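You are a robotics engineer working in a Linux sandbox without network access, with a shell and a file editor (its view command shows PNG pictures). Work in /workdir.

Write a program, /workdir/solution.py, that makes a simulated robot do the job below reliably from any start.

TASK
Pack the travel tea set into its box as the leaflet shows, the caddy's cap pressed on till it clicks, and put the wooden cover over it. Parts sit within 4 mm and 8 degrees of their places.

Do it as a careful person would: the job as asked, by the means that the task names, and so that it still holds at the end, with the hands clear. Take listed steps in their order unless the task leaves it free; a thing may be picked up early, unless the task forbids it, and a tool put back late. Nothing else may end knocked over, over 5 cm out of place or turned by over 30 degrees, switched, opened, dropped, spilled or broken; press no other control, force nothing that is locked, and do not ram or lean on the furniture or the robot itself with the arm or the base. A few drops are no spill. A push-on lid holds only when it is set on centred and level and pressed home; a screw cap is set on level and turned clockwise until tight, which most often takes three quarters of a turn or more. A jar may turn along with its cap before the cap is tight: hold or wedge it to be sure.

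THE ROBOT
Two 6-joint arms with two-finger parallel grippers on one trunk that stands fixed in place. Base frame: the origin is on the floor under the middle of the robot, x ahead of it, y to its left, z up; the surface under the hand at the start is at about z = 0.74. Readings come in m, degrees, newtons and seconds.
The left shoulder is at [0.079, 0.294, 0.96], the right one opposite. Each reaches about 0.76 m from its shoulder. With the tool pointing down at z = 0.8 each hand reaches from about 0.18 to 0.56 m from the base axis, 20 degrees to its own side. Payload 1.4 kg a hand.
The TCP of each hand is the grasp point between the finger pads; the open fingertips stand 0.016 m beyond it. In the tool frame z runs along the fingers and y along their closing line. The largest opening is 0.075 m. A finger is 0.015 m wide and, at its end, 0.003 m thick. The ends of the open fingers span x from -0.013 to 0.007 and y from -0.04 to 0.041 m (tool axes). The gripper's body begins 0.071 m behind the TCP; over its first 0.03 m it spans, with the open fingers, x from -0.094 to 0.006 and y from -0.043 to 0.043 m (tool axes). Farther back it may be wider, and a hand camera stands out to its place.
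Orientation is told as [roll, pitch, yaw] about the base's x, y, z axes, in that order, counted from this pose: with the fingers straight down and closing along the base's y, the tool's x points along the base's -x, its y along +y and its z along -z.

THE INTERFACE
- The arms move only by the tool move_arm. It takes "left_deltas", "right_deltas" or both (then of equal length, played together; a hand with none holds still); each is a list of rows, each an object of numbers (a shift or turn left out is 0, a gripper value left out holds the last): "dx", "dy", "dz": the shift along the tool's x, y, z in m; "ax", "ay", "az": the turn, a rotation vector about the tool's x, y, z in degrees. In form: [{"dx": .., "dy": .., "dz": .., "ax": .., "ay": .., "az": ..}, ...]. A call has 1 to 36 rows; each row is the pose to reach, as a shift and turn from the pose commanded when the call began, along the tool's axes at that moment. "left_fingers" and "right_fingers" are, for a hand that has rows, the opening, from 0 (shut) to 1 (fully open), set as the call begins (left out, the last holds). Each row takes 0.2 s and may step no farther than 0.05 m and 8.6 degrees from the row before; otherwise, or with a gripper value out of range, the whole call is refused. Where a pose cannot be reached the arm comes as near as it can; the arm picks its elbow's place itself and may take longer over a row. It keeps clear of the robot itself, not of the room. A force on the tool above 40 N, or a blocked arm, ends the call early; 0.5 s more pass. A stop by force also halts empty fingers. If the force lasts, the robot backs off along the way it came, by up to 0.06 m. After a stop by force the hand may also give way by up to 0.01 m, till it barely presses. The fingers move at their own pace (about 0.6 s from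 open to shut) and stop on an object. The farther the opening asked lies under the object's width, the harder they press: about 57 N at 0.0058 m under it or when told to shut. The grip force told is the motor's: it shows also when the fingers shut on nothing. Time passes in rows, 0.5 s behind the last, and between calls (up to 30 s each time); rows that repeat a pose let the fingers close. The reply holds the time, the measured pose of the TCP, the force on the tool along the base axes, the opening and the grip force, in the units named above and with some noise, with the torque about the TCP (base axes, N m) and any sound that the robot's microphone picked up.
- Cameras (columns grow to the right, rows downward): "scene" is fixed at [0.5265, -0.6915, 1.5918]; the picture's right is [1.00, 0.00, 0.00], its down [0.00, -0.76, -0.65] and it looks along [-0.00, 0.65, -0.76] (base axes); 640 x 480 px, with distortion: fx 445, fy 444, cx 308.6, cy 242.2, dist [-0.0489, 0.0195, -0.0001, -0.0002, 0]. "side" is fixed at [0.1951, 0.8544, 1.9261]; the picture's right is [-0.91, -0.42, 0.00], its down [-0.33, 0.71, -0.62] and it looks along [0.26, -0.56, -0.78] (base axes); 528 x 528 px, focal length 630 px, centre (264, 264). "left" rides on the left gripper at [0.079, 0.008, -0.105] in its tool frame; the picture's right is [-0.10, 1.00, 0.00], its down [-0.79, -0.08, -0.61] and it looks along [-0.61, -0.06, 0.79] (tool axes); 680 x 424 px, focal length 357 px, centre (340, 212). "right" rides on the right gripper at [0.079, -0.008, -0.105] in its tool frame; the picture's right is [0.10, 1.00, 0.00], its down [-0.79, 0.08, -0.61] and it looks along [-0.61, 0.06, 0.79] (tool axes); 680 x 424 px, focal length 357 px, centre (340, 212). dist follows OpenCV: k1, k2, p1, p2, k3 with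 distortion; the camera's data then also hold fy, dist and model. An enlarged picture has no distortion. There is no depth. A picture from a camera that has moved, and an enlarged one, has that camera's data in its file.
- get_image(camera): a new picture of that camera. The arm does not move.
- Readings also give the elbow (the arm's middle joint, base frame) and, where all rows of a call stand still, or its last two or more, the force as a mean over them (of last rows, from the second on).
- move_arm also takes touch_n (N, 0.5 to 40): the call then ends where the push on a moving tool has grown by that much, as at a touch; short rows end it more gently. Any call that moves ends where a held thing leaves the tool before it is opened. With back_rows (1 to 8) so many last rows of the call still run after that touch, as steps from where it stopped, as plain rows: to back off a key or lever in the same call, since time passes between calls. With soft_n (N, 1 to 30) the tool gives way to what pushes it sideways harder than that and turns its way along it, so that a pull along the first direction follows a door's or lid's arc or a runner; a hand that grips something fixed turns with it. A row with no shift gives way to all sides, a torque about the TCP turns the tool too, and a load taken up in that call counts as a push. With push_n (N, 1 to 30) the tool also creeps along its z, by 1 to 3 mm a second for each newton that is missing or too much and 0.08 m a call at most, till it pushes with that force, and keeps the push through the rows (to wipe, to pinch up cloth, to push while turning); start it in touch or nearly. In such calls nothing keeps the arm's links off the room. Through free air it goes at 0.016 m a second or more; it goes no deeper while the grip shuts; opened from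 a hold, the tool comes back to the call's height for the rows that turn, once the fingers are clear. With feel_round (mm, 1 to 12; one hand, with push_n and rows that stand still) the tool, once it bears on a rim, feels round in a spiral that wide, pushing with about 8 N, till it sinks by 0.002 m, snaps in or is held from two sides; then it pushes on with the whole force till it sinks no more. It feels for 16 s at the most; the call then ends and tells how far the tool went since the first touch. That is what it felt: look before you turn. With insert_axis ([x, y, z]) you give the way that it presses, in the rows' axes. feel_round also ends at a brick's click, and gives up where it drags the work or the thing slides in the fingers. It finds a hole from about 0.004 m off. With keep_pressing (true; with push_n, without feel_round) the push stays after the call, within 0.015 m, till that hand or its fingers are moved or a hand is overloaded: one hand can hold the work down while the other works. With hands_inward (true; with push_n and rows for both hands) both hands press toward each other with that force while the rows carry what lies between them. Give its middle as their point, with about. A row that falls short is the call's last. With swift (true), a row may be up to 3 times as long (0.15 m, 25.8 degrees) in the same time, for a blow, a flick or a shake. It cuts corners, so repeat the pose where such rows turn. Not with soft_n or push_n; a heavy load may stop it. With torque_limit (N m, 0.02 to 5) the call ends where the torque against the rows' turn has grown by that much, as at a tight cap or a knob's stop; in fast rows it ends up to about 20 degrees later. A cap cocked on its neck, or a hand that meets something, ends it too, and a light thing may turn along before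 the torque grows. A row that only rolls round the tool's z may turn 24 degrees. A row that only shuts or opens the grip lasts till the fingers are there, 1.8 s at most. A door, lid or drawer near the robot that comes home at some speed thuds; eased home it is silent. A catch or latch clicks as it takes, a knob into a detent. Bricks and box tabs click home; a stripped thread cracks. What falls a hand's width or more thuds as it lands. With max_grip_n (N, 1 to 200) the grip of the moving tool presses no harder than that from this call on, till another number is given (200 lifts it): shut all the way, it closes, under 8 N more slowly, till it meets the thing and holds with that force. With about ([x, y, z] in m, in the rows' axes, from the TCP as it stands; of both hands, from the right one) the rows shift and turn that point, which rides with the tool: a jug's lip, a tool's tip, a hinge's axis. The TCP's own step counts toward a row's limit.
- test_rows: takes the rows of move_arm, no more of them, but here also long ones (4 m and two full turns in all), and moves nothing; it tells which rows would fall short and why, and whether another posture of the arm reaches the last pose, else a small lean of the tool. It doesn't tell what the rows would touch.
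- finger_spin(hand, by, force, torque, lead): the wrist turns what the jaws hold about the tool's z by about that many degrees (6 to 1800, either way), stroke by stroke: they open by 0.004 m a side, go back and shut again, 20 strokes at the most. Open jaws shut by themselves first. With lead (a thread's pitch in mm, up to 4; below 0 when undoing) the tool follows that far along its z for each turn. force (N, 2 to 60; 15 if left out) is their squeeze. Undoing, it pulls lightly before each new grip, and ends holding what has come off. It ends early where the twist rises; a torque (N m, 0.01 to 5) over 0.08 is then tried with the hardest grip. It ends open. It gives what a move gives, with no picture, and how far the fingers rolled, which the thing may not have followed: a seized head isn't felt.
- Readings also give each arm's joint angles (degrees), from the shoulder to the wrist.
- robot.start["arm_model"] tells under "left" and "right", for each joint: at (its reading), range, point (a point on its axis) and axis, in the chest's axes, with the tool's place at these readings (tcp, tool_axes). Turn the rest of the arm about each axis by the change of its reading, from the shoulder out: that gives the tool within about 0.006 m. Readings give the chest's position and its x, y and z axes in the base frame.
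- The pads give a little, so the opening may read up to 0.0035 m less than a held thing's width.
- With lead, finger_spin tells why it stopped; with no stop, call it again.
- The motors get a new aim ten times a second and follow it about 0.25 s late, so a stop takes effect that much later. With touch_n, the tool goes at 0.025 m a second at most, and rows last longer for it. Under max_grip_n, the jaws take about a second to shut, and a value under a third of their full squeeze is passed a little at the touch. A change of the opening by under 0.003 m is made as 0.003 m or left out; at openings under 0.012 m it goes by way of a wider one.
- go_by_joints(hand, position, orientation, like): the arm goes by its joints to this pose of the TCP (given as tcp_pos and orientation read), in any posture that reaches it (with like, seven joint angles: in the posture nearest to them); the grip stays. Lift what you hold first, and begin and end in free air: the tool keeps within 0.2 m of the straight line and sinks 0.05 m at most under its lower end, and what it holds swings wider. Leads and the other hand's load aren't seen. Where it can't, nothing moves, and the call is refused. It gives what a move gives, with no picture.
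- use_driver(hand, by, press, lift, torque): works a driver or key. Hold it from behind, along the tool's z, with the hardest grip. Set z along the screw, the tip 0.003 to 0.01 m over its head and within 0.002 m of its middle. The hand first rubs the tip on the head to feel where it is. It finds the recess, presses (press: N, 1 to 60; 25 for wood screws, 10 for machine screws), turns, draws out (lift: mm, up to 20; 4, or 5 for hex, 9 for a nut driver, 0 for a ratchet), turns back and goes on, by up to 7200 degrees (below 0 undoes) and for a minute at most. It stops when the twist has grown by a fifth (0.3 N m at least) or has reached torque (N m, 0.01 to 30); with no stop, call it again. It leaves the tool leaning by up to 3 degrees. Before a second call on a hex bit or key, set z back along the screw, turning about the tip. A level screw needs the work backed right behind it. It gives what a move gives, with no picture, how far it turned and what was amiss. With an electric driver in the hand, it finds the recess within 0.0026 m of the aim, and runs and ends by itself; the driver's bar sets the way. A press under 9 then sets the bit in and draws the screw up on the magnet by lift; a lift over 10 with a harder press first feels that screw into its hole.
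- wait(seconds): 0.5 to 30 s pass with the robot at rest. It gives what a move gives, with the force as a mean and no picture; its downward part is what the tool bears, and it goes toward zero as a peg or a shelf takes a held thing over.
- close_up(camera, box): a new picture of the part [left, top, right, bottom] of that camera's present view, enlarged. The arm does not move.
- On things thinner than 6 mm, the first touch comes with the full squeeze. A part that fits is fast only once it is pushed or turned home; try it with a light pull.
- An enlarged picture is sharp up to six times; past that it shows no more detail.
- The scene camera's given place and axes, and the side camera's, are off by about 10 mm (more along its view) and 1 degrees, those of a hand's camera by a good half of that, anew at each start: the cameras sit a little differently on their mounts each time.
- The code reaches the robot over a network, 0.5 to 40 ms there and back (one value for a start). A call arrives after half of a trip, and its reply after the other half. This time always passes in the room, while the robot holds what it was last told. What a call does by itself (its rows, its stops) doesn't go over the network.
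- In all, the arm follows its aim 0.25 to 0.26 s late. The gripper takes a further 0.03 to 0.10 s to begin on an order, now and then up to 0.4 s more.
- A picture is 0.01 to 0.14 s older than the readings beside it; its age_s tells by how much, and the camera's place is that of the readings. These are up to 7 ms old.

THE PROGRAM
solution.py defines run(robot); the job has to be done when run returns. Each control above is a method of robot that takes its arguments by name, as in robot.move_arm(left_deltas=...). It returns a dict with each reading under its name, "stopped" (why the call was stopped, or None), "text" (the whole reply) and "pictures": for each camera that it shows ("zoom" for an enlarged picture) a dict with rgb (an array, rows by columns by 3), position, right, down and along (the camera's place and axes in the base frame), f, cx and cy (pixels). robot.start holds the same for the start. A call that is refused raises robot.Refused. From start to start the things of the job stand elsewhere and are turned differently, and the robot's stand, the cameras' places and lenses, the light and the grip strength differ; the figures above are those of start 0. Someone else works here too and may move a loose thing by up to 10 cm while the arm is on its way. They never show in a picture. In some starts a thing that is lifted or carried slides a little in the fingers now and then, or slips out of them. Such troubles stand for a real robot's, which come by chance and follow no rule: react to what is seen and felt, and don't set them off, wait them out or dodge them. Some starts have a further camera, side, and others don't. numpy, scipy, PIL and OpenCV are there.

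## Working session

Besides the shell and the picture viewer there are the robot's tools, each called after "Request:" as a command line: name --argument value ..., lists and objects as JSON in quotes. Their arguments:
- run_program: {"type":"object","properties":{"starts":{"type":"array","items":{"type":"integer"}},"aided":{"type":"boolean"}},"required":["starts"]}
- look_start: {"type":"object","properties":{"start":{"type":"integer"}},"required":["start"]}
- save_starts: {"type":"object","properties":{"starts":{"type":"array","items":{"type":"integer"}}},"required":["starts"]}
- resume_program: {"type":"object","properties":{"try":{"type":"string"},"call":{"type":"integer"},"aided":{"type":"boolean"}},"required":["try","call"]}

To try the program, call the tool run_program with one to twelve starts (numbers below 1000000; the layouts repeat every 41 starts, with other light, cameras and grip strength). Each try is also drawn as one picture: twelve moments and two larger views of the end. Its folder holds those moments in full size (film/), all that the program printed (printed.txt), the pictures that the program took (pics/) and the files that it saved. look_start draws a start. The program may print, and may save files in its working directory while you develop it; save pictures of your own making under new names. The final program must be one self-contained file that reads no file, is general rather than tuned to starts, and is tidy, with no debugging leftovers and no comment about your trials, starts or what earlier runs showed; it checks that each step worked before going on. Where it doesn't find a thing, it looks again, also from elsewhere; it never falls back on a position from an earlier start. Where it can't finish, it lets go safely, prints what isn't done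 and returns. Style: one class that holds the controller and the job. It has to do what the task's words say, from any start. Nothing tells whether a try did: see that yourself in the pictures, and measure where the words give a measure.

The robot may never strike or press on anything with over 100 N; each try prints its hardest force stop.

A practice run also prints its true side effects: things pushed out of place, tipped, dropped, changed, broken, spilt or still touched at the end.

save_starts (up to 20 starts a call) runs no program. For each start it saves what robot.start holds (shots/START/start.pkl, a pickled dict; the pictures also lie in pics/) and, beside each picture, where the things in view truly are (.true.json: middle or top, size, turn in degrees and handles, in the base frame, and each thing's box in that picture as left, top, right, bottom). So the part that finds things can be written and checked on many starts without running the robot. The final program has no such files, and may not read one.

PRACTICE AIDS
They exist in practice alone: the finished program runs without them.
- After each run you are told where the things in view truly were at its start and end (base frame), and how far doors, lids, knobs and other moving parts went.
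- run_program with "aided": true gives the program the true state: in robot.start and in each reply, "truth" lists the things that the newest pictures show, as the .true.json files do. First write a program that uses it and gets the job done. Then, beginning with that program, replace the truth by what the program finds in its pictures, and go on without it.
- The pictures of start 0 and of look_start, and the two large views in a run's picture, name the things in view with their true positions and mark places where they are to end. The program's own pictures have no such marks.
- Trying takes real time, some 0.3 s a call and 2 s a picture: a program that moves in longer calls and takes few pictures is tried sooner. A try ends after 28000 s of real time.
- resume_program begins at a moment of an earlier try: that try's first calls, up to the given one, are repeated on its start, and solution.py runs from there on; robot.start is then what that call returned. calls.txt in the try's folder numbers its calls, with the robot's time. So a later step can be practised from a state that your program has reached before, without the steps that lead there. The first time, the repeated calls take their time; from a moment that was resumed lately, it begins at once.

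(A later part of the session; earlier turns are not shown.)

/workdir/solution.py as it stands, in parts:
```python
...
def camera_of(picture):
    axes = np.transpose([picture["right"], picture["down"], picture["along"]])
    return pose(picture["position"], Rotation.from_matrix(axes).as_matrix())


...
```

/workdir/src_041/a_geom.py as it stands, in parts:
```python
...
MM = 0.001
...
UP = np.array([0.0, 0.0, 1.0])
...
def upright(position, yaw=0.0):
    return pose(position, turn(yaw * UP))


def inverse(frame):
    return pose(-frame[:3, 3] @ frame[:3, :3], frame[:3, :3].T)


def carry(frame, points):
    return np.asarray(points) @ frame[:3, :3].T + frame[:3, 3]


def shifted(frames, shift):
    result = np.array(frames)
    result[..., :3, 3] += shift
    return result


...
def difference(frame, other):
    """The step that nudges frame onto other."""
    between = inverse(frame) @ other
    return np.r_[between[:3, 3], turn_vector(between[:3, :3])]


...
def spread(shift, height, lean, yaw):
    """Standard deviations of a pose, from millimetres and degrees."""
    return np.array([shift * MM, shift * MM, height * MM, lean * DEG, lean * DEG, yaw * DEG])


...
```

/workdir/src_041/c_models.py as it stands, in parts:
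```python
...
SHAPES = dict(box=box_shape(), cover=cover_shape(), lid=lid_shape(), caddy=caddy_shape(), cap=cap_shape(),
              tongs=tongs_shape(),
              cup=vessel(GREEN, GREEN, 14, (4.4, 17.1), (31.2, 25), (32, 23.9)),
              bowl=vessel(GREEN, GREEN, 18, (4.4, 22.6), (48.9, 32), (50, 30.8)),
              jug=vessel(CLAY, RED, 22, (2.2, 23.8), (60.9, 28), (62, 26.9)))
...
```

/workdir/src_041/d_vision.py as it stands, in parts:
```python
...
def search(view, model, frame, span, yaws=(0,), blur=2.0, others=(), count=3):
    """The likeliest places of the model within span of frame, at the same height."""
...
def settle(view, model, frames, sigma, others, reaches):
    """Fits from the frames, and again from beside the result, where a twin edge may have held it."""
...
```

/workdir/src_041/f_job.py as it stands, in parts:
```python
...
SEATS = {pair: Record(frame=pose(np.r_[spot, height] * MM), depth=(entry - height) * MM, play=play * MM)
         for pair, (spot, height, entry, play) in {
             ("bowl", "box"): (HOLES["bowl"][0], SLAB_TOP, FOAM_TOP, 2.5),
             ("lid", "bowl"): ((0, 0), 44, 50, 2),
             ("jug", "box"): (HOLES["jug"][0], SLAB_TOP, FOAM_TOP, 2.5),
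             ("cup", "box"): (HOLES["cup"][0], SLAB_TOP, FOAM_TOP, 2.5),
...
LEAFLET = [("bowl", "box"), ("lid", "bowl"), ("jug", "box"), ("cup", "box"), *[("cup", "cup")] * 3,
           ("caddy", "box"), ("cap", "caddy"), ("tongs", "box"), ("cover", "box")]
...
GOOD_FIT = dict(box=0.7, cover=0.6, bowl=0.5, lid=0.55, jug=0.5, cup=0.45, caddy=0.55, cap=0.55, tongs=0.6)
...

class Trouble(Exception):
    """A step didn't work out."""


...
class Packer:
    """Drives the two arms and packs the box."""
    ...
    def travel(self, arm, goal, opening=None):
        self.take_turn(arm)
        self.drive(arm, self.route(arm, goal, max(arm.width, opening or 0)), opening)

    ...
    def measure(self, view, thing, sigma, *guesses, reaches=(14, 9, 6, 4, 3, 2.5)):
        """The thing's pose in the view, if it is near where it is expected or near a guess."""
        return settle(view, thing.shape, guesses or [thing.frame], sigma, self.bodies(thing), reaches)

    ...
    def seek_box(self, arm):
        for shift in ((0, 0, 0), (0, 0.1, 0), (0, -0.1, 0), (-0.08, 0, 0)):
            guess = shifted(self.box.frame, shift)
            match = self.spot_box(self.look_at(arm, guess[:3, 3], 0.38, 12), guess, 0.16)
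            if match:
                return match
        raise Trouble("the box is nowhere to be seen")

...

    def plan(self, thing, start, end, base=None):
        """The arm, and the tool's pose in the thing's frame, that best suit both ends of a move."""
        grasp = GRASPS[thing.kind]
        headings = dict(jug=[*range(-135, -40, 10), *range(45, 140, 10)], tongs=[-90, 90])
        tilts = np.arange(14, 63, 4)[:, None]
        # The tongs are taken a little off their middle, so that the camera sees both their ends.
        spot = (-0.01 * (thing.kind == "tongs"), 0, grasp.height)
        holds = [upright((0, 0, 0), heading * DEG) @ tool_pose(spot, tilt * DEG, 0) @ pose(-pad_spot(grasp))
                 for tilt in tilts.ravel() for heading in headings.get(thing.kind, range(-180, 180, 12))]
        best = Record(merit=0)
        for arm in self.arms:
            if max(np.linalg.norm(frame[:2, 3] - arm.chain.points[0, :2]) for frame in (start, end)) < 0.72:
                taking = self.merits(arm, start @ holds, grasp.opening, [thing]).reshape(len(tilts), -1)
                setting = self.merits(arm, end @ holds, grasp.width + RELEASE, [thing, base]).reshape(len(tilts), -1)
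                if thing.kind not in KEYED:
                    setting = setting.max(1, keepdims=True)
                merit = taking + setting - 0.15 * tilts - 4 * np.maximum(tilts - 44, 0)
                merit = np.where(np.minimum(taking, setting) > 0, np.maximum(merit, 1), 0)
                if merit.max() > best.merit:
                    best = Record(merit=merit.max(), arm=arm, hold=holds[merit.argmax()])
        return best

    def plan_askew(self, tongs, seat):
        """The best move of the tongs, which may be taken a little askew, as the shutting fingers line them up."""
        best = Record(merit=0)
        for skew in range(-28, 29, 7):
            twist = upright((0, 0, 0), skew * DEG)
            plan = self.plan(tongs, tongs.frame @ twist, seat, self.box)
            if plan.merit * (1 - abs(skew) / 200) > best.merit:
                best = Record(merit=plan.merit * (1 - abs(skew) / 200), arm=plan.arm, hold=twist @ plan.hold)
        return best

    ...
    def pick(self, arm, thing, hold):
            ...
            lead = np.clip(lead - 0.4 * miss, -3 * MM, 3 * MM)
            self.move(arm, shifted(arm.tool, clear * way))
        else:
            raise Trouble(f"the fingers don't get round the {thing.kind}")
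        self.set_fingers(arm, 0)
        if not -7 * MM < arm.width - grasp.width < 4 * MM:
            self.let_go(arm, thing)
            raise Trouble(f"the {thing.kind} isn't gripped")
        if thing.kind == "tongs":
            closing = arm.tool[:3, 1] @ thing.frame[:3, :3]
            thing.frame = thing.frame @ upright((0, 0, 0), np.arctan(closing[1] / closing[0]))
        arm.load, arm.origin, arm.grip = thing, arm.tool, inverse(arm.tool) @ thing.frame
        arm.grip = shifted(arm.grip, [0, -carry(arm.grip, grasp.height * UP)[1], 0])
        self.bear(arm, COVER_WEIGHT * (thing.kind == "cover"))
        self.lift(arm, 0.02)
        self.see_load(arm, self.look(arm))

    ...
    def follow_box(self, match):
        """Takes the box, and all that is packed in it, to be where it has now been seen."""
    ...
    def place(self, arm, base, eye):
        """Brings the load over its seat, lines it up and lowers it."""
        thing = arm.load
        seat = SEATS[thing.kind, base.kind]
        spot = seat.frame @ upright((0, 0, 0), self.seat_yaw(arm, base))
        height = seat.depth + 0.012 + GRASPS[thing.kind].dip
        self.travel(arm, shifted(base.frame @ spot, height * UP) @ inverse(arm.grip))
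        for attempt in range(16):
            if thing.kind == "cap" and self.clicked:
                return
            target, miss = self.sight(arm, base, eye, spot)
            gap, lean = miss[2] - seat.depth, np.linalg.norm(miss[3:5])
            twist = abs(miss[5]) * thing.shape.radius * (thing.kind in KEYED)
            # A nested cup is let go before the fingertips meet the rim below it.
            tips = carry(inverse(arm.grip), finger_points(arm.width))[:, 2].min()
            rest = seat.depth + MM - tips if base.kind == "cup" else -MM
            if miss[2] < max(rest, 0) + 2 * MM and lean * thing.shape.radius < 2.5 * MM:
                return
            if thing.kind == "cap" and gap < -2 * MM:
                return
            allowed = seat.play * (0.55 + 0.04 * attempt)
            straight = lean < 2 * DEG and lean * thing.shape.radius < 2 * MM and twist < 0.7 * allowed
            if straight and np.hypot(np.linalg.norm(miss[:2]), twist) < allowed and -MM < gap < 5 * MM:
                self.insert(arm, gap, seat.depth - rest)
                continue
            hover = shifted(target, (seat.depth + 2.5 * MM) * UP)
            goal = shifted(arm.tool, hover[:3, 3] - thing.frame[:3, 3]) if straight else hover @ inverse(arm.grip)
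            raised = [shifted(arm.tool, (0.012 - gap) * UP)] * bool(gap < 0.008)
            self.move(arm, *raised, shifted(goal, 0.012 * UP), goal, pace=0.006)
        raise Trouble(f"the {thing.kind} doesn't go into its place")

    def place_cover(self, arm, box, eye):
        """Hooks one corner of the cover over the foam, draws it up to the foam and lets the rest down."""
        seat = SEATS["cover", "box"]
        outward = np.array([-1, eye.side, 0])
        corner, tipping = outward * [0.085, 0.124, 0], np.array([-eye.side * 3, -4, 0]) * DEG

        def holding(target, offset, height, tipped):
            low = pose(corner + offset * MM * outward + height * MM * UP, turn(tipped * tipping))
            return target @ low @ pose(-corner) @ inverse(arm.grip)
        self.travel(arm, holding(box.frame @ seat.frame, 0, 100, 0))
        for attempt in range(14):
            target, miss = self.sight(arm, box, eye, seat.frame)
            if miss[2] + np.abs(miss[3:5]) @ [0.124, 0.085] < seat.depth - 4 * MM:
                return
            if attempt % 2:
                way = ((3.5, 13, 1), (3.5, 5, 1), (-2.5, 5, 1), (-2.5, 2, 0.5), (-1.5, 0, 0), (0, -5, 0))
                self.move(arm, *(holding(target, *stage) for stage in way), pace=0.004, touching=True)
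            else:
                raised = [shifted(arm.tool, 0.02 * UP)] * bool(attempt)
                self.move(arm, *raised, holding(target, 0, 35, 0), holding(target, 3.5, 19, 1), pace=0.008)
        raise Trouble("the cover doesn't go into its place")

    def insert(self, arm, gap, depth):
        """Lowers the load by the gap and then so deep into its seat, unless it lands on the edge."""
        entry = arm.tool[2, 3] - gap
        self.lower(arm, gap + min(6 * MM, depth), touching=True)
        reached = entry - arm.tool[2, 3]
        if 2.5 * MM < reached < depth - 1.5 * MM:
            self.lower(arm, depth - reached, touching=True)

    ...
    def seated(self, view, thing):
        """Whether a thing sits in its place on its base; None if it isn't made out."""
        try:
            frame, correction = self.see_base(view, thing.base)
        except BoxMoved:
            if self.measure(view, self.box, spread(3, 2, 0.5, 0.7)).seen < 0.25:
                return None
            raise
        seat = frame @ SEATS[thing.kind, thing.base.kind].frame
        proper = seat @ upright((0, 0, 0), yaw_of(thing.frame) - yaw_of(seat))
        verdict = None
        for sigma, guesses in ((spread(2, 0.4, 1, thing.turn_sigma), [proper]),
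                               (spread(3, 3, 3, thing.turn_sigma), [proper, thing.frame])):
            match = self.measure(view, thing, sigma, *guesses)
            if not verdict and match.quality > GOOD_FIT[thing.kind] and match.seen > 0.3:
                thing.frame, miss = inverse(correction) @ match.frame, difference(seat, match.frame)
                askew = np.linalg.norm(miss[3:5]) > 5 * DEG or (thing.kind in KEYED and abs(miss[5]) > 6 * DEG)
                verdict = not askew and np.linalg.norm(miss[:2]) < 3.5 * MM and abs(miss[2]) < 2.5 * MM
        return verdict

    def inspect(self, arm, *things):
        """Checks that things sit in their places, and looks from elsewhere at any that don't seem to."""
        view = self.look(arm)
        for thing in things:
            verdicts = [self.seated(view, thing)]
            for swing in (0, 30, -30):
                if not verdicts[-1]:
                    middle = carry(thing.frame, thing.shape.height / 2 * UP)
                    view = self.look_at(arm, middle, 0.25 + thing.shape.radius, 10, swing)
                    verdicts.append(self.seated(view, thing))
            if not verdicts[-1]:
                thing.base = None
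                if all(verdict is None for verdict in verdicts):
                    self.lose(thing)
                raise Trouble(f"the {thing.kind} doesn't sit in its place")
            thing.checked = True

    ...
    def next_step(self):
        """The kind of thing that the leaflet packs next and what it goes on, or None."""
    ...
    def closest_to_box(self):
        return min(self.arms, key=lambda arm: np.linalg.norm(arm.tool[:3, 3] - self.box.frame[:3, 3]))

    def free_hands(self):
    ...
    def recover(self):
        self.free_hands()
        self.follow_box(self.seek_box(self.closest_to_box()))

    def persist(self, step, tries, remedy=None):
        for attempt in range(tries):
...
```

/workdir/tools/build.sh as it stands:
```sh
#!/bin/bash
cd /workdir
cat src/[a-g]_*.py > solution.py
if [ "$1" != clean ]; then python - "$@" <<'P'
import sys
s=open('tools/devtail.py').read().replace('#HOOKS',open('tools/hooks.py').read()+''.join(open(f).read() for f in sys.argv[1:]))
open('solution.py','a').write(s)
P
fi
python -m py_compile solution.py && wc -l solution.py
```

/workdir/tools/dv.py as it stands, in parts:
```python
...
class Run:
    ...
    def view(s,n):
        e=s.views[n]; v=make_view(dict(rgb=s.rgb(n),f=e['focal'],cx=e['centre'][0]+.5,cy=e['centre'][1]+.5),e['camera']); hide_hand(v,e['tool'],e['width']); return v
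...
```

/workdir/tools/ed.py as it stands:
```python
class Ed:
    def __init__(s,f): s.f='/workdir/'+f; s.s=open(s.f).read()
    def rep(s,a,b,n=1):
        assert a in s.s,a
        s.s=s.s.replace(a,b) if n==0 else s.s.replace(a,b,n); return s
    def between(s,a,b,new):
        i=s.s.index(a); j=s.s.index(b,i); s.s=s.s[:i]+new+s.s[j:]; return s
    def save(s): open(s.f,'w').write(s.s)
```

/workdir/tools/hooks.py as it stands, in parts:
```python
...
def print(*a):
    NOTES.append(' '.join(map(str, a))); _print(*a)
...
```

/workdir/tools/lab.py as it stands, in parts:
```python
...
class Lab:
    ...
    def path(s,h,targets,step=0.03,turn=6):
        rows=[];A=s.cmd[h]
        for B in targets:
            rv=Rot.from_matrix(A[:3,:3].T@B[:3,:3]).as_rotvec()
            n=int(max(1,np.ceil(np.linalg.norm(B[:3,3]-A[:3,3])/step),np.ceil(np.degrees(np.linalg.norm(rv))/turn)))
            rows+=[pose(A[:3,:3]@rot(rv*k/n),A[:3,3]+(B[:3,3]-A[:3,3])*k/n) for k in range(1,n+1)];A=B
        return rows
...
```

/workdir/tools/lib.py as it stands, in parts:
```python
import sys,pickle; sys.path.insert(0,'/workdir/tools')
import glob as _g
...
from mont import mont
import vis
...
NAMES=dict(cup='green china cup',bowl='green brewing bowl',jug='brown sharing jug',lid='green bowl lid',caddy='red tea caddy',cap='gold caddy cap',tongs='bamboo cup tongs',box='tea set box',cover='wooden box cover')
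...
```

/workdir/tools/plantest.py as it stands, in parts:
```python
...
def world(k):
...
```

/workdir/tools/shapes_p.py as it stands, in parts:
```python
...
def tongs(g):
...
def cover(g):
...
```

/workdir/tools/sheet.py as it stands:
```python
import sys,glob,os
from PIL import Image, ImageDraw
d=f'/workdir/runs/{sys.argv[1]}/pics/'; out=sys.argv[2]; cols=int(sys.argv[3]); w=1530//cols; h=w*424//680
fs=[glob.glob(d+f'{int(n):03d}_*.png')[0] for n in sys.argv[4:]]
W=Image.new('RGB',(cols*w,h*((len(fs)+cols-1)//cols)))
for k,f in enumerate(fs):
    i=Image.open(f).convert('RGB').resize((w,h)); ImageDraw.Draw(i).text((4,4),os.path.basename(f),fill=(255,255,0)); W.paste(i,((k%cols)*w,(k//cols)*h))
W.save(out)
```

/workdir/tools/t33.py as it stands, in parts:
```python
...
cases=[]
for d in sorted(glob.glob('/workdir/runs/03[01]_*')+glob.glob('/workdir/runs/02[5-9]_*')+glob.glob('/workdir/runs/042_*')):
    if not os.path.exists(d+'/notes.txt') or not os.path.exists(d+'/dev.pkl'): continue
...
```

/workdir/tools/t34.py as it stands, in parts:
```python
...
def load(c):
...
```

```bash
cd /workdir; sed -n 7,24p src/c_models.py; grep -A16 "^def tongs_shape" src/c_models.py; cd tools; cat > t36.py <<'E'
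from dv import *
import re
for name in sys.argv[1:]:
    R=Run(name); s=open(R.dir+'/notes.txt').read()
    m=re.search(r'picked tongs.*?placed calls (\d+)',s,re.S); print(name)
    for n,x in re.findall(r'\[(\d+)\]   miss \[(.*?)\]',m.group(0))[1:9]:
        e=R.views[int(n)]; x=np.array(list(map(float,x.split())))
        T={t['name']:t for t in e['truth']}; t=T.get(NAMES['tongs']); b=T.get(NAMES['box'])
        B=upright(b['centre'][:2]+[0.74],np.radians(b['yaw']+90)); d=carry(inverse(B),t['centre'])/MM-(-46,-36,34)
        tips=[carry(inverse(e['box']),carry(e['tool'],np.array([0.35*MM,sgn*(e['width']/2+1.2*MM),14.4*MM])))/MM-(-46,-36,0) for sgn in(-1,1)]
        print(' ',n,'seen',x,'true',d.round(1),'yaw',t['yaw']-b['yaw'],'tilt',t['tilt'],'tip',tips[0].round(0),f"w {e['width']/MM:.1f}")
E
python t36.py 029_start37 030_start25 031_start48 030_start18
```

```text
def box_shape():
    top, slab = rectangle(83.5, 122.5), rectangle(89.7, 128.7, 12)
    edges = [level_edge(top, FOAM_TOP, 90, 0, OUTLINE, FOAM), level_edge(top, FOAM_TOP, 90, 0, RIDGE, ANY),
             level_edge(top, SLAB_TOP, 0, 90, GROOVE, FOAM), level_edge(slab, 0.5, 0, -90, OUTLINE, WOOD)]
    for centre, radius in HOLES.values():
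        rim = circle(radius, centre, 44)
        edges += [level_edge(rim, FOAM_TOP, 90, 180, OUTLINE, FOAM), level_edge(rim, FOAM_TOP, 90, 180, RIDGE, ANY),
                  level_edge(rim, SLAB_TOP, 180, 90, GROOVE, FOAM)]
    for end in (-1, 1):
        for x, y, face in ((14.5, 76.5, 0), (10.5, 72.5, 180)):
            wall = np.add(CRADLE, end * np.array([(x, 22), (x, y), (-x, y), (-x, 22)]))
            edges.append(level_edge(polyline(wall, 9), CRADLE_TOP, 90, face, RIDGE, ANY))
    foam = block(83.5, 122.5, 0, FOAM_TOP)
    walls = block(14.5, 76.5, 0, CRADLE_TOP, CRADLE)
    slot, gap = block(10.5, 72.5, 0, 99, CRADLE), block(99, 22, 0, 99, CRADLE)

    def cradle(points):
        return np.max([walls(points), -slot(points), -gap(points)], 0)
def tongs_shape():
    """Two strips that bow out from the joint, which is at the +y end."""
    outer = np.array([(6.5, -70), (8.35, -29), (5.2, 50), (5, 69)])
    inner = np.array([(2.6, 50), (5.9, -29), (4.1, -70)])
    sides = [polyline(line, 6) for strip in (outer, inner) for line in (strip, strip[::-1] * [-1, 1])]
    ends = [polyline(line, 0.8) for line in ([(4, 69.6), (-4, 69.6)], [(-2, 50.3), (2, 50.3)],
                                             [(4.4, -70), (6.2, -70)], [(-6.2, -70), (-4.4, -70)])]
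    edges = []
    for path in sides + ends:
        edges += [level_edge(path, 0.2, 0, -90, OUTLINE, BAMBOO), level_edge(path, 16, 0, 90, OUTLINE, BAMBOO),
                  level_edge(path, 16, 0, 90, RIDGE, ANY)]
    heights = np.linspace(2, 14, 6)[:, None] * UP
    for x, y in ((6.5, -70), (-6.5, -70), (4.8, 69.8), (-4.8, 69.8)):
        edges.append(edge(heights + [x, y, 0], np.sign([x, 0, 0]), np.sign([0, y, 0]), OUTLINE, BAMBOO))

    def body(points):
        middle = np.interp(points[..., 1], [-0.07, -0.029, 0.05], [5.3 * MM, 7.1 * MM, 3.9 * MM])
029_start37
  347 seen [ 1.5 -0.7 10.6  0.5 -0.4 -0.8] true [ 1.6 -0.8 10. ] yaw -1.0 tilt 1 tip [-10.  11.  38.] w 13.3
  349 seen [-0.7 -1.  11.8 -3.  -1.  -0.2] true [-0.4  0.2 10. ] yaw 0.0 tilt 1 tip [-12.  12.  38.] w 13.3
  351 seen [-0.2  1.6 10.9  0.2 -0.   0.4] true [0.6 2.2 9. ] yaw 1.0 tilt 3 tip [-11.  13.  38.] w 13.3
  353 seen [ 0.3 -0.7 10.3  0.1  0.1  0.4] true [0.6 0.2 9. ] yaw 1.0 tilt 3 tip [-11.  11.  37.] w 13.3
  355 seen [ 0.6 -0.7  5.7  0.  -0.2  0.4] true [0.6 0.2 4. ] yaw 1.0 tilt 3 tip [-10.  11.  32.] w 13.3
  357 seen [ 0.  -1.1  9.3 -0.  -0.   0.6] true [0.6 0.2 8. ] yaw 1.0 tilt 3 tip [-11.  12.  36.] w 13.3
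  359 seen [ 0.5 -1.   5.6 -0.1 -0.2  0.6] true [0.6 0.2 4. ] yaw 1.0 tilt 3 tip [-11.  12.  32.] w 13.3
  361 seen [ 0.7 -0.5  9.3 -0.2 -0.2  0.6] true [0.6 0.2 8. ] yaw 1.0 tilt 3 tip [-11.  12.  36.] w 13.3
030_start25
  243 seen [-1.6 -1.5  8.1  0.  -0.6 -0.2] true [-2.3 -1.8  8. ] yaw 0.0 tilt 1 tip [  5. -12.  37.] w 15.0
  245 seen [-0.8 -1.2  9.5 -0.2 -0.7 -0.3] true [-1.3 -1.8 10. ] yaw 0.0 tilt 1 tip [  6. -11.  38.] w 15.0
  247 seen [-2.3 -2.   6.2 -0.3 -0.4 -0.3] true [-2.3 -2.8  7. ] yaw 0.0 tilt 1 tip [  5. -13.  35.] w 15.0
  249 seen [-0.6 -1.6 10.7 -0.4 -0.5 -0.2] true [-1.3 -1.8 11. ] yaw 0.0 tilt 1 tip [  6. -12.  40.] w 14.7
  251 seen [-0.6 -0.  10.6 -0.5 -0.6 -0.1] true [-0.4 -0.8 11. ] yaw 0.0 tilt 1 tip [  6. -11.  39.] w 14.7
  254 seen [-1.4 -0.7  0.2 -0.5 -0.7 -0.2] true [-1.3 -1.8  1. ] yaw 0.0 tilt 1 tip [  6. -12.  29.] w 14.7
031_start48
  244 seen [ 1.6 -0.2 11.5 -0.6 -1.   0.3] true [ 1.4 -0.2 12. ] yaw 0.0 tilt 1 tip [ 10. -11.  40.] w 15.1
  246 seen [-1.1  0.1  9.6 -0.6 -1.2  0.4] true [-1.6  0.8 10. ] yaw 0.0 tilt 1 tip [  7. -10.  38.] w 15.1
  248 seen [-2.5 -0.5  6.2 -0.7 -1.3  0.5] true [-2.6 -0.2  7. ] yaw 0.0 tilt 1 tip [  5. -11.  34.] w 15.1
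  250 seen [-1.3 -0.   9.2 -0.6 -1.6  0.4] true [-1.6  0.8 10. ] yaw 0.0 tilt 1 tip [  6. -10.  38.] w 15.1
  252 seen [-2.  -0.1  9.5 -0.1 -0.2 -0. ] true [-1.6 -0.2 10. ] yaw 0.0 tilt 1 tip [ 5. -9. 38.] w 15.1
  254 seen [ 0.5  1.4 10.7  0.1 -0.6 -0. ] true [ 0.4  1.8 11. ] yaw 0.0 tilt 1 tip [ 8. -8. 39.] w 15.1
  257 seen [-0.5  0.9 -0.2 -0.1 -0.4  0.1] true [-0.6  1.8  0. ] yaw 0.0 tilt 1 tip [ 7. -9. 28.] w 15.1
030_start18
  266 seen [ 1.2  0.3 10.1 -0.2 -1.   0.1] true [ 0.8 -0.4 11. ] yaw 0.0 tilt 1 tip [  9. -10.  40.] w 15.0
  268 seen [ 2.9  0.9  6.  -0.1 -1.2  0.2] true [2.8 0.7 7. ] yaw 0.0 tilt 1 tip [11. -9. 35.] w 15.0
  270 seen [ 0.5 -0.   8.9 -0.3 -1.4  0.2] true [-0.2 -0.5 10. ] yaw 0.0 tilt 1 tip [  8. -10.  38.] w 15.0
  273 seen [ 1.   0.1 -0.2 -0.1 -1.5  0.4] true [ 0.8 -0.4  0. ] yaw 0.0 tilt 0 tip [  9. -10.  29.] w 15.0
```

```bash
cd /workdir; grep -c trust runs/029_start37/solution.py runs/030_start25/solution.py; cd tools; cat > t37.py <<'E'
from dv import *
import json
def cam(d,n):
    f=glob.glob(f'/workdir/runs/{d}/pics/{n:03d}_*.json')[0]; j=json.load(open(f)); return camera_of(j)
for d,ns in (('041_start119',[358,362,364,366,369,371,373,376,378,380,382,384,386,388,390,392,396,398,412,416,418,420,423]),('043_start2017',[284,288,290,292,294,296,299,301,303,305,307,309,311,313,316,319,321,324,337,341,344,346,349])):
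    print(d); out=[]
    for n in ns:
        try: c=cam(d,n)
        except Exception as e: out.append(f'{n}:?'); continue
        out.append(f"{n}:z{c[2,3]/MM-900:.0f},p{np.degrees(np.arcsin(c[2,2])):.1f},r{np.degrees(np.arcsin(c[2,0])):.1f}")
    print(' '.join(out))
E
python t37.py; python sheet.py 043_start2017 /tmp/a.png 4 284 288 290 292 294 296 299 316
```

```text
runs/029_start37/solution.py:0
runs/030_start25/solution.py:5
041_start119
358:z-36,p-36.2,r-2.0 362:z-42,p-36.3,r-2.0 364:z30,p-37.9,r1.1 366:z-24,p-37.9,r1.4 369:z-34,p-37.9,r1.6 371:z-32,p-35.6,r-0.2 373:z-31,p-35.7,r-0.1 376:z-33,p-35.7,r0.0 378:z-38,p-35.7,r-0.1 380:z-32,p-35.7,r-0.1 382:z-38,p-35.8,r-0.0 384:z-33,p-35.8,r-0.0 386:z-33,p-35.8,r0.2 388:z-34,p-35.8,r0.1 390:z-38,p-35.8,r0.1 392:z-33,p-35.8,r0.2 396:z-38,p-35.9,r0.1 398:z-33,p-35.9,r-0.1 412:z-38,p-36.2,r-2.1 416:z-41,p-36.3,r-2.1 418:z31,p-37.6,r1.1 420:z-24,p-37.6,r1.0 423:z-34,p-37.6,r1.3
043_start2017
284:z-28,p-41.4,r-1.9 288:z-33,p-41.1,r-2.2 290:z32,p-40.6,r-4.0 292:z-26,p-38.8,r-4.4 294:z-27,p-38.7,r-4.5 296:z-31,p-38.8,r-4.4 299:z-27,p-38.8,r-4.5 301:z-31,p-38.9,r-4.3 303:z-27,p-38.9,r-4.4 305:z-32,p-38.9,r-4.3 307:z-27,p-38.9,r-4.5 309:z-31,p-39.0,r-4.5 311:z-28,p-38.9,r-4.8 313:z-31,p-39.1,r-4.5 316:z-26,p-39.2,r-4.4 319:z-32,p-39.2,r-4.5 321:z-26,p-39.1,r-4.8 324:z-32,p-39.2,r-4.7 337:z-28,p-40.6,r-1.8 341:z-31,p-41.5,r-2.3 344:z40,p-42.7,r-2.6 346:z-16,p-42.6,r-2.7 349:z-25,p-42.6,r-2.6
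```

View /tmp/a.png

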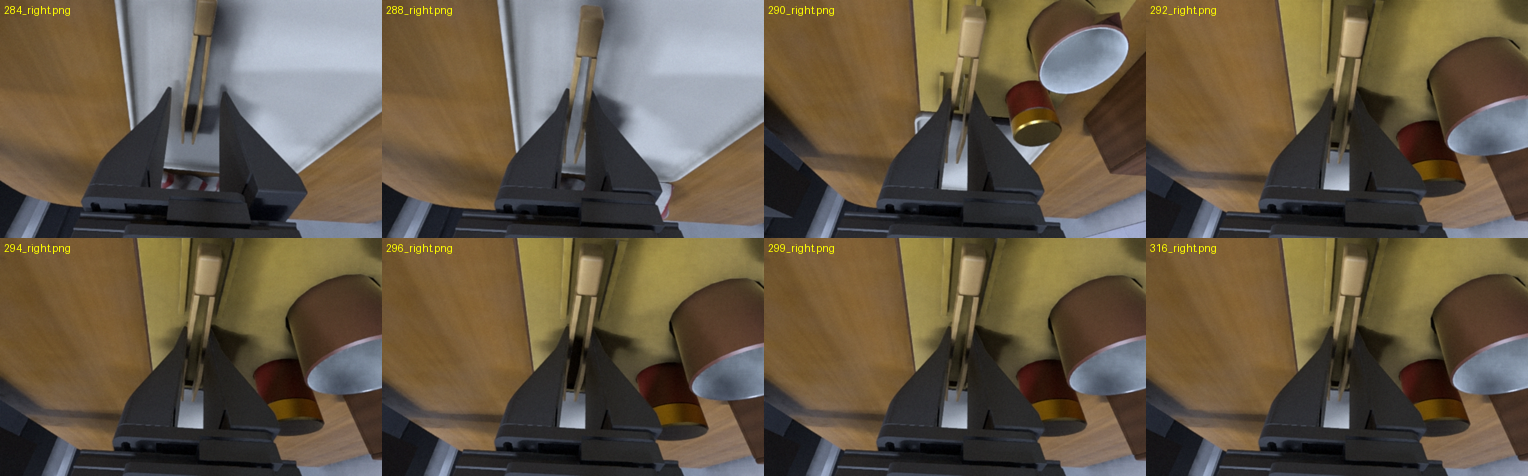

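```bash
cd /workdir; python - <<'E'
import sys; sys.path.insert(0,'tools')
from ed import Ed
e=Ed('src/f_job.py')
e.rep('''        self.travel(arm, shifted(base.frame @ spot, height * UP) @ inverse(arm.grip))
        for attempt in range(16):
''','''        self.travel(arm, shifted(base.frame @ spot, height * UP) @ inverse(arm.grip))
        lowered = False
        for attempt in range(16):
''')
e.rep('''            if straight and np.hypot(np.linalg.norm(miss[:2]), twist) < allowed and -MM < gap < 5 * MM:
                self.insert''','''            lined_up = straight and np.hypot(np.linalg.norm(miss[:2]), twist) < allowed
            # Tongs that tilt a little stop short with one end on the foam, and settle when they are let go.
            if thing.kind == "tongs" and lowered and lined_up and gap < -MM:
                return
            lowered = lined_up and -MM < gap < 5 * MM
            if lowered:
                self.insert''')
e.rep('''            if miss[2] + np.abs(miss[3:5]) @ [0.124, 0.085] < seat.depth - 4 * MM:
''','''            if highest_corner(miss) < seat.depth - 4 * MM:
''')
e.rep('''class Trouble(Exception):''','''def highest_corner(miss):
    """How far the cover's highest corner is over its seat."""
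    return miss[2] + np.abs(miss[3:5]) @ [0.124, 0.085]


class Trouble(Exception):''')
e.rep('''        """Whether a thing sits in its place on its base; None if it isn't made out."""
        try:
''','''        """Whether a thing sits in its place on its base; None if it isn't made out."""
        if thing.kind == "cover":
            return self.covered(view, thing)
        try:
''')
e.rep('''    def inspect(self, arm, *things):''','''    def covered(self, view, cover):
        """Whether the cover, which hides the box, lies as level and low as it only can round the foam."""
        seat = self.box.frame @ SEATS["cover", "box"].frame
        match = self.measure(view, cover, spread(4, 4, 2, 3), seat, cover.frame)
        if match.quality < GOOD_FIT["cover"] or match.seen < 0.3:
            return None
        cover.frame, miss = match.frame, difference(seat, match.frame)
        return np.linalg.norm(miss[:2]) < 0.015 and miss[2] > -6 * MM and highest_corner(miss) < 8 * MM

    def inspect(self, arm, *things):''')
e.rep('''        self.free_hands()
        self.follow_box(self.seek_box(self.closest_to_box()))
''','''        self.free_hands()
        if self.next_step():
            self.follow_box(self.seek_box(self.closest_to_box()))
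''')
e.save()
E
tools/build.sh clean; cd tools; cat > t38.py <<'E'
from dv import *
import re
out=[]
for d in sorted(glob.glob('/workdir/runs/03[01]_*')+glob.glob('/workdir/runs/029_*')+glob.glob('/workdir/runs/042_*')):
    if not os.path.exists(d+'/notes.txt'): continue
    s=open(d+'/notes.txt').read(); ns=re.findall(r'\[(\d+)\] seated cover (\w+)',s)
    if not ns: continue
    R=Run(os.path.basename(d)); o=[]
    for n,old in ns:
        e=R.views[int(n)]; v=R.view(int(n)); seat=e['box']@SEATS['cover','box'].frame
        others=[(SHAPES[k],f) for k,f in e['things'] if k!='cover']; f=[f for k,f in e['things'] if k=='cover'][0]
        m=settle(v,SHAPES['cover'],[seat,f],spread(4,4,2,3),others,(14,9,6,4,3,2.5)); miss=difference(seat,m.frame)
        o.append(f"{old[0]} q{m.quality:.2f} s{m.seen:.2f} xy{np.linalg.norm(miss[:2])/MM:.1f} z{miss[2]/MM:.1f} h{highest_corner(miss)/MM:.1f}")
    out.append(os.path.basename(d).replace('_start','/')+' '+' ; '.join(o))
print('\n'.join(out))
E
head -12 lib.py; python t38.py
```

```text
1694 solution.py
import sys,pickle; sys.path.insert(0,'/workdir/tools')
import glob as _g
for _f in sorted(_g.glob('/workdir/src/[a-g]_*.py')): exec(compile(open(_f).read(),_f,'exec'))
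from mont import mont
import vis
np.set_printoptions(precision=4,suppress=True,linewidth=170)
NAMES=dict(cup='green china cup',bowl='green brewing bowl',jug='brown sharing jug',lid='green bowl lid',caddy='red tea caddy',cap='gold caddy cap',tongs='bamboo cup tongs',box='tea set box',cover='wooden box cover')
def start(k): return pickle.load(open(f'/workdir/shots/{k}/start.pkl','rb'))
def truth(k):
    import json,glob
    out={}
    for f in glob.glob(f'/workdir/shots/{k}/pics/*.true.json'):
029/11 T q0.80 s0.71 xy2.4 z0.1 h0.5
029/19 T q0.86 s0.71 xy1.8 z-0.9 h0.5
029/27 T q0.75 s0.73 xy2.1 z-0.1 h0.4
029/31 T q0.80 s0.74 xy2.5 z-0.3 h0.1
029/32 T q0.72 s0.74 xy1.8 z-0.2 h0.4
029/36 T q0.77 s0.74 xy1.8 z-0.2 h0.8
029/37 T q0.77 s0.72 xy1.3 z-0.3 h0.1
029/39 T q0.78 s0.66 xy1.5 z-0.6 h0.1
030/16 T q0.73 s0.72 xy1.2 z-0.4 h-0.2
030/17 T q0.82 s0.74 xy1.7 z-0.0 h0.3
030/18 T q0.70 s0.73 xy3.1 z1.2 h1.8
030/20 T q0.69 s0.72 xy3.2 z1.8 h2.5
030/21 T q0.75 s0.72 xy8.0 z3.0 h4.7
030/22 T q0.73 s0.72 xy4.6 z1.6 h3.2
030/23 T q0.80 s0.75 xy1.9 z0.7 h1.7
030/24 T q0.79 s0.70 xy2.0 z-0.3 h-0.0
030/25 T q0.78 s0.71 xy1.7 z0.3 h0.6
030/26 T q0.80 s0.76 xy1.4 z0.0 h0.8
030/28 F q0.60 s0.72 xy7.7 z3.7 h6.2 ; T q0.81 s0.63 xy1.8 z-0.8 h-0.3
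030/29 T q0.73 s0.71 xy7.5 z2.7 h5.0
031/28 T q0.75 s0.72 xy7.4 z2.9 h4.3
031/42 T q0.76 s0.76 xy1.4 z0.0 h0.3
031/43 T q0.77 s0.71 xy3.9 z2.7 h3.7
031/45 T q0.74 s0.71 xy1.2 z-0.2 h0.1
031/48 T q0.75 s0.71 xy1.6 z0.1 h0.3
031/50 T q0.80 s0.74 xy0.9 z-0.9 h-0.8
031/56 T q0.85 s0.78 xy1.7 z-0.2 h-0.1
031/71 T q0.74 s0.70 xy1.3 z-0.0 h0.5
031/74 T q0.73 s0.72 xy3.9 z1.0 h1.7
031/75 T q0.79 s0.70 xy7.1 z2.5 h4.2
031/76 T q0.76 s0.71 xy4.0 z2.6 h3.6
031/79 T q0.77 s0.70 xy1.3 z-0.8 h-0.5
042/119 T q0.81 s0.72 xy1.8 z-0.5 h-0.4
```

```bash
cd /workdir; grep -A12 "^def settle" src/d_vision.py; cd tools; cat > t38.py <<'E'
from dv import *
import re
rows=[]
for d in sorted(glob.glob('/workdir/runs/03[01]_*')+glob.glob('/workdir/runs/029_*')+glob.glob('/workdir/runs/042_*')):
    if not os.path.exists(d+'/notes.txt'): continue
    s=open(d+'/notes.txt').read(); ns=re.findall(r'\[(\d+)\] seated cover (\w+)',s)
    if not ns: continue
    R=Run(os.path.basename(d))
    neg=[int(n) for n,x in re.findall(r'\[(\d+)\]   miss \[(.*?)\]',s[s.rindex('picked cover'):]) if 10<float(x.split()[2])<45][-1:]
    for n,pos in [(int(n),1) for n,_ in ns]+[(n,0) for n in neg]:
        e=R.views[n]; v=R.view(n); seat=e['box']@SEATS['cover','box'].frame
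        others=[(SHAPES[k],f) for k,f in e['things'] if k!='cover']; f=[f for k,f in e['things'] if k=='cover'][0]
        r=[pos]
        for sig in (spread(2,0.4,1,3),spread(3,1,1,3)):
            m=settle(v,SHAPES['cover'],[seat],sig,others,(14,9,6,4,3,2.5)); miss=difference(seat,m.frame)
            r+=[m.quality,np.linalg.norm(miss[:2])/MM,miss[2]/MM,highest_corner(miss)/MM]
        rows.append(r)
rows=np.array(rows); np.set_printoptions(precision=2)
for pos in (1,0):
    x=rows[rows[:,0]==pos,1:]; print(pos,len(x)); print(np.percentile(x,[0,10,50,90,100],axis=0))
E
python t38.py
```

```text
def settle(view, model, frames, sigma, others, reaches):
    """Fits from the frames, and again from beside the result, where a twin edge may have held it."""
    close = (4, 3, 2.5, 2.5)
    match = max((best_fit([view], model, frames, sigma, others, steps) for steps in (reaches, close)), key=support)
    if match.quality < 0.25:
        return match
    beside = [shifted(match.frame, view.camera[:3, 1] * step * MM) for step in (-1.2, 1.2)]
    return max(match, best_fit([view], model, beside, sigma, others, close, match.start), key=support)


def fit_mount(picture, mount, width):
    """Where the camera really sits on the gripper, from the outline of the fingers."""
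    red = dict(picture, rgb=picture["rgb"][..., [0, 0, 0]])
1 34
[[ 0.58  0.76 -0.74 -0.5   0.59  0.87 -0.9  -0.78]
 [ 0.72  1.22 -0.48 -0.26  0.72  1.26 -0.48 -0.26]
 [ 0.76  1.7  -0.12  0.25  0.76  1.92  0.01  0.44]
 [ 0.81  2.53  0.19  1.04  0.81  2.98  1.26  1.87]
 [ 0.86  2.97  0.52  1.33  0.87  3.58  2.21  2.91]]
0 33
[[ 0.39  0.35 -0.98  0.41  0.38  0.13 -2.37 -2.06]
 [ 0.44  0.53 -0.15  0.86  0.45  0.45 -0.66  0.65]
 [ 0.5   1.25  0.14  2.11  0.52  1.9   0.79  2.34]
 [ 0.57  2.79  0.57  5.67  0.6   3.91  2.24  6.17]
 [ 0.62  5.15  0.81  7.27  0.62  4.77  2.45  7.4 ]]
```

```bash
cd /workdir/tools; python - <<'E'
s=open('t38.py').read()
s=s.replace("for sig in (spread(2,0.4,1,3),spread(3,1,1,3)):","for sig in (spread(2,0.4,1,3),spread(3,1,2,3),spread(4,4,2,3)):").replace("[seat],sig","[seat,shifted(seat,0.0137*UP)],sig").replace("r+=[m.quality,np.linalg.norm(miss[:2])/MM,miss[2]/MM,highest_corner(miss)/MM]","r+=[m.quality,np.linalg.norm(miss[:2])/MM,highest_corner(miss)/MM]")
open('t38.py','w').write(s)
E
python t38.py
```

```text
1 34
[[ 0.58  0.76 -0.5   0.58  0.87 -0.78  0.6   0.87 -0.79]
 [ 0.72  1.22 -0.26  0.73  1.26 -0.26  0.72  1.32 -0.36]
 [ 0.76  1.7   0.25  0.76  1.87  0.4   0.77  1.84  0.51]
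 [ 0.81  2.53  1.04  0.81  3.34  2.23  0.81  6.37  4.3 ]
 [ 0.86  2.97  1.33  0.86  6.48  3.54  0.86  7.72  6.17]]
0 33
[[ 0.39  0.35  0.67  0.4   0.48  0.71  0.43  0.27  1.59]
 [ 0.46  0.53  1.11  0.49  0.81  1.44  0.48  1.97  2.87]
 [ 0.52  1.54  2.95  0.52  2.    4.77  0.56  3.94  9.21]
 [ 0.56  3.01 16.88  0.59  5.67 16.59  0.62  6.55 18.02]
 [ 0.62  4.35 19.05  0.63  6.59 21.63  0.64  8.59 24.52]]
```

```bash
cd /workdir; sed -i 's/match = self.measure(view, cover, spread(4, 4, 2, 3), seat, cover.frame)/match = self.measure(view, cover, spread(3, 1, 2, 3), seat, cover.frame)/' src/f_job.py; tools/build.sh clean; cd tools; python - <<'E'
from dv import *
import json
out=[]
for f in sorted(glob.glob('/workdir/runs/043_start1002/pics/*.json'))[18:]:
    b=os.path.basename(f); c=camera_of(json.load(open(f)))
    if 'zoom' not in b and int(b[:3])<340 and c[2,3]>1.0: out.append(f"{b[:5]}({c[0,3]:.2f},{c[1,3]:.2f})")
print(' '.join(out))
E
```

```text
1694 solution.py
042_r(0.42,-0.21) 045_r(0.33,-0.37) 055_l(0.30,0.24) 151_r(0.40,-0.18) 153_r(0.40,-0.18) 314_r(0.29,-0.21)
```

```bash
cd /workdir; ls runs/043_start1002/pics | grep png | awk -F_ '$1>=120 && $1<=335 {printf "%s%s ", $1, substr($2,1,1)}'; python tools/sheet.py 043_start1002 /tmp/a.png 4 138 140 144 151 153 307 311 314 2>&1 | tail -1
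```

```text
122l 132r 134r 139r 141r 143r 147r 151r 152z 153r 157l 159l 164l 166l 168l 171l 175l 177l 179l 183l 186l 188l 190l 193l 196l 199l 201l 205l 207l 210l 212l 215l 218l 220l 223l 227l 229l 231l 235l 238l 241r 243r 248r 250r 252r 254r 257r 261r 263r 265r 269r 271r 274r 276r 278r 280r 282r 285r 292r 294r 296r 300r 302r 305r 307r 314r 317r 319r 323r 325r 327r 330r 333r IndexError: list index out of range
```

```bash
cd /workdir; python tools/sheet.py 043_start1002 /tmp/a.png 4 294 296 300 302 305 307 314 317
```

```text
(no output)
```

View /tmp/a.png

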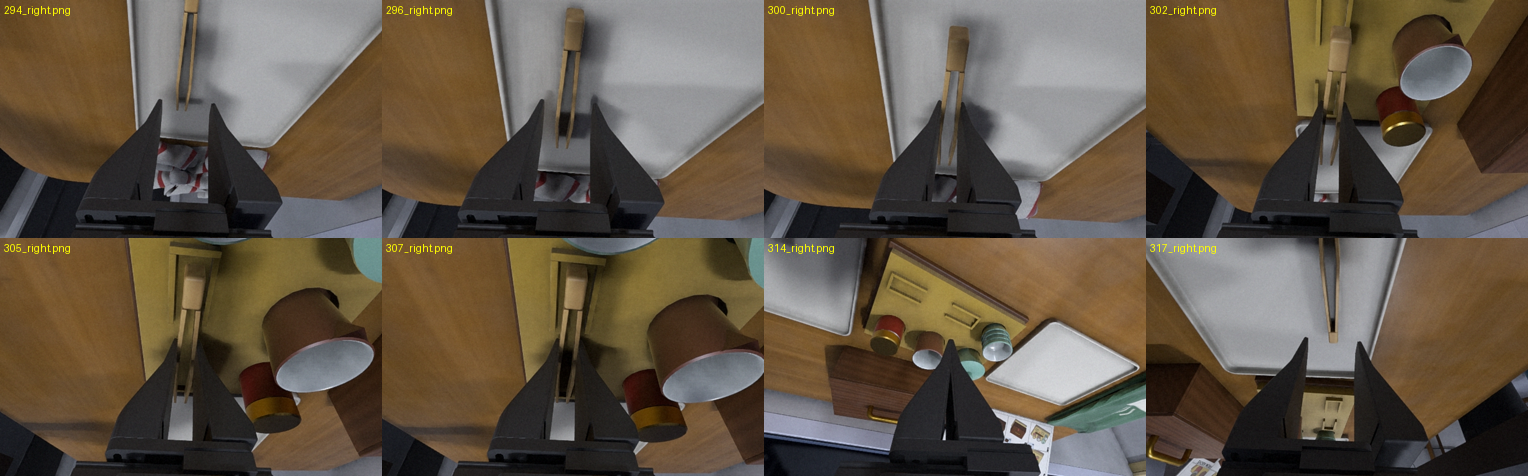

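```bash
cd /workdir/tools; cat > plantest4.py <<'E'
from plantest import *
import inspect,textwrap,re
src=open('/workdir/src/f_job.py').read()
body=textwrap.dedent(src[src.index('    def plan(self'):src.index('    def plan_askew')])
for k in map(int,sys.argv[1:]):
    p=world(k); packed=dict(box=p.box); out=[]
    for kind,b in LEAFLET[:-1]:
        base=packed[b]; th=min([t for t in p.things if t.kind==kind and not t.base],key=lambda t:np.linalg.norm(t.frame[:2,3]-base.frame[:2,3]))
        seat=base.frame@SEATS[kind,b].frame
        if kind=='tongs':
            for h in (90,-90):
                ns=dict(globals()); exec(body.replace('tongs=[-90, 90]',f'tongs=[{h}]'),ns); Packer.plan=ns['plan']
                pl=p.plan_askew(th,seat)
                out.append(f"{h}: "+(f"{pl.arm.hand[0]}{pl.merit:.0f} t{np.degrees(np.arccos(-pl.hold[2,2])):.0f}" if pl.merit else 'none'))
        th.frame=seat; th.base=base; packed[kind]=th
    print(k,(p.box.frame[:2,3]*100).round().astype(int),' '.join(out),flush=True)
E
(for g in "$(seq 0 19)" "$(seq 20 39)"; do OMP_NUM_THREADS=1 python plantest4.py $g & done; wait) | sort -n | paste - - 
```

```text
0 [51 -1] 90: r121 t14 -90: none	1 [ 47 -11] 90: r116 t14 -90: none
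2 [51 -6] 90: r121 t14 -90: none	3 [46  4] 90: r122 t14 -90: none
4 [47 -5] 90: r121 t14 -90: none	5 [46 -6] 90: r121 t14 -90: none
6 [46 -1] 90: r121 t14 -90: none	7 [ 51 -11] 90: r120 t14 -90: r120 t14
8 [ 46 -11] 90: r121 t14 -90: none	9 [46 -1] 90: r121 t14 -90: none
10 [ 46 -10] 90: r116 t14 -90: r120 t14	11 [ 51 -16] 90: r116 t14 -90: r121 t14
12 [51 -1] 90: r121 t14 -90: none	13 [47 -6] 90: r121 t14 -90: none
14 [46 -1] 90: r121 t14 -90: none	15 [ 46 -17] 90: r112 t14 -90: r121 t14
16 [47 -6] 90: r121 t14 -90: none	17 [ 46 -11] 90: r116 t14 -90: none
18 [ 51 -12] 90: r121 t14 -90: none	19 [ 46 -11] 90: r121 t14 -90: none
20 [51 -2] 90: r121 t14 -90: none	21 [46 -6] 90: r121 t14 -90: none
22 [47 -6] 90: r121 t14 -90: none	23 [51 -1] 90: r121 t14 -90: none
24 [ 46 -11] 90: r116 t14 -90: none	25 [46  0] 90: r121 t14 -90: none
26 [46  3] 90: r122 t14 -90: none	27 [52  0] 90: r121 t14 -90: none
28 [46 -6] 90: r121 t14 -90: none	29 [46 -6] 90: r121 t14 -90: none
30 [46 -7] 90: r121 t14 -90: none	31 [47  6] 90: r122 t14 -90: none
32 [51  4] 90: r122 t14 -90: none	33 [51 -1] 90: r121 t14 -90: none
34 [46 -6] 90: r121 t14 -90: none	35 [51 -6] 90: r121 t14 -90: none
36 [46  5] 90: r122 t14 -90: none	37 [ 47 -17] 90: r112 t14 -90: r121 t14
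38 [46 -7] 90: r121 t14 -90: none	39 [46  4] 90: r122 t14 -90: none
```

```bash
cd /workdir; python - <<'E'
import sys; sys.path.insert(0,'tools')
from ed import Ed
e=Ed('src/f_job.py')
e.rep('''tongs=[-90, 90])
''','''tongs=[90, -90])
''')
e.rep('''                merit = np.where(np.minimum(taking, setting) > 0, np.maximum(merit, 1), 0)
''','''                if thing.kind == "tongs":
                    merit = merit - [0, 12]  # with the second heading the fingers hide their tips
                merit = np.where(np.minimum(taking, setting) > 0, np.maximum(merit, 1), 0)
''')
e.save()
E
tools/build.sh clean; awk 'length>120' solution.py | wc -l; diff /tmp/clean_041.py solution.py; cp solution.py /tmp/clean_044.py; rm -rf src_044; cp -r src src_044; cd tools; python plantest2.py 37 15 11 10; python -c "
print([(41*k+l) for k,l in zip(range(300,312),(37,15,11,10,7,8,18,37,1,33,40,26))])"
```

```text
1696 solution.py
0
745a746,750
> def highest_corner(miss):
>     """How far the cover's highest corner is over its seat."""
>     return miss[2] + np.abs(miss[3:5]) @ [0.124, 0.085]
> 
> 
1170c1175
<         headings = dict(jug=[*range(-135, -40, 10), *range(45, 140, 10)], tongs=[-90, 90])
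---
>         headings = dict(jug=[*range(-135, -40, 10), *range(45, 140, 10)], tongs=[90, -90])
1183a1189,1190
>                 if thing.kind == "tongs":
>                     merit = merit - [0, 12]  # with the second heading the fingers hide their tips
1373a1381
>         lowered = False
1389c1397,1402
<             if straight and np.hypot(np.linalg.norm(miss[:2]), twist) < allowed and -MM < gap < 5 * MM:
---
>             lined_up = straight and np.hypot(np.linalg.norm(miss[:2]), twist) < allowed
>             # Tongs that tilt a little stop short with one end on the foam, and settle when they are let go.
>             if thing.kind == "tongs" and lowered and lined_up and gap < -MM:
>                 return
>             lowered = lined_up and -MM < gap < 5 * MM
>             if lowered:
1410c1423
<             if miss[2] + np.abs(miss[3:5]) @ [0.124, 0.085] < seat.depth - 4 * MM:
---
>             if highest_corner(miss) < seat.depth - 4 * MM:
1453a1467,1468
>         if thing.kind == "cover":
>             return self.covered(view, thing)
1471a1487,1495
>     def covered(self, view, cover):
>         """Whether the cover, which hides the box, lies as level and low as it only can round the foam."""
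>         seat = self.box.frame @ SEATS["cover", "box"].frame
>         match = self.measure(view, cover, spread(3, 1, 2, 3), seat, cover.frame)
>         if match.quality < GOOD_FIT["cover"] or match.seen < 0.3:
>             return None
>         cover.frame, miss = match.frame, difference(seat, match.frame)
>         return np.linalg.norm(miss[:2]) < 0.015 and miss[2] > -6 * MM and highest_corner(miss) < 8 * MM
> 
1622c1646,1647
<         self.follow_box(self.seek_box(self.closest_to_box()))
---
>         if self.next_step():
>             self.follow_box(self.seek_box(self.closest_to_box()))
37 jug:l50/95 RELAY l14/125 [skew -14] tongs:r14/112 cover r 64/8
15 jug:l50/95 RELAY l14/124 [skew -14] tongs:r14/112 cover r 64/9
11 jug:l54/72 RELAY l14/124 [skew -7] cover r 65/2
10 [skew -7] cover r 61/3
[12337, 12356, 12393, 12433, 12471, 12513, 12564, 12624, 12629, 12702, 12750, 12777]
```

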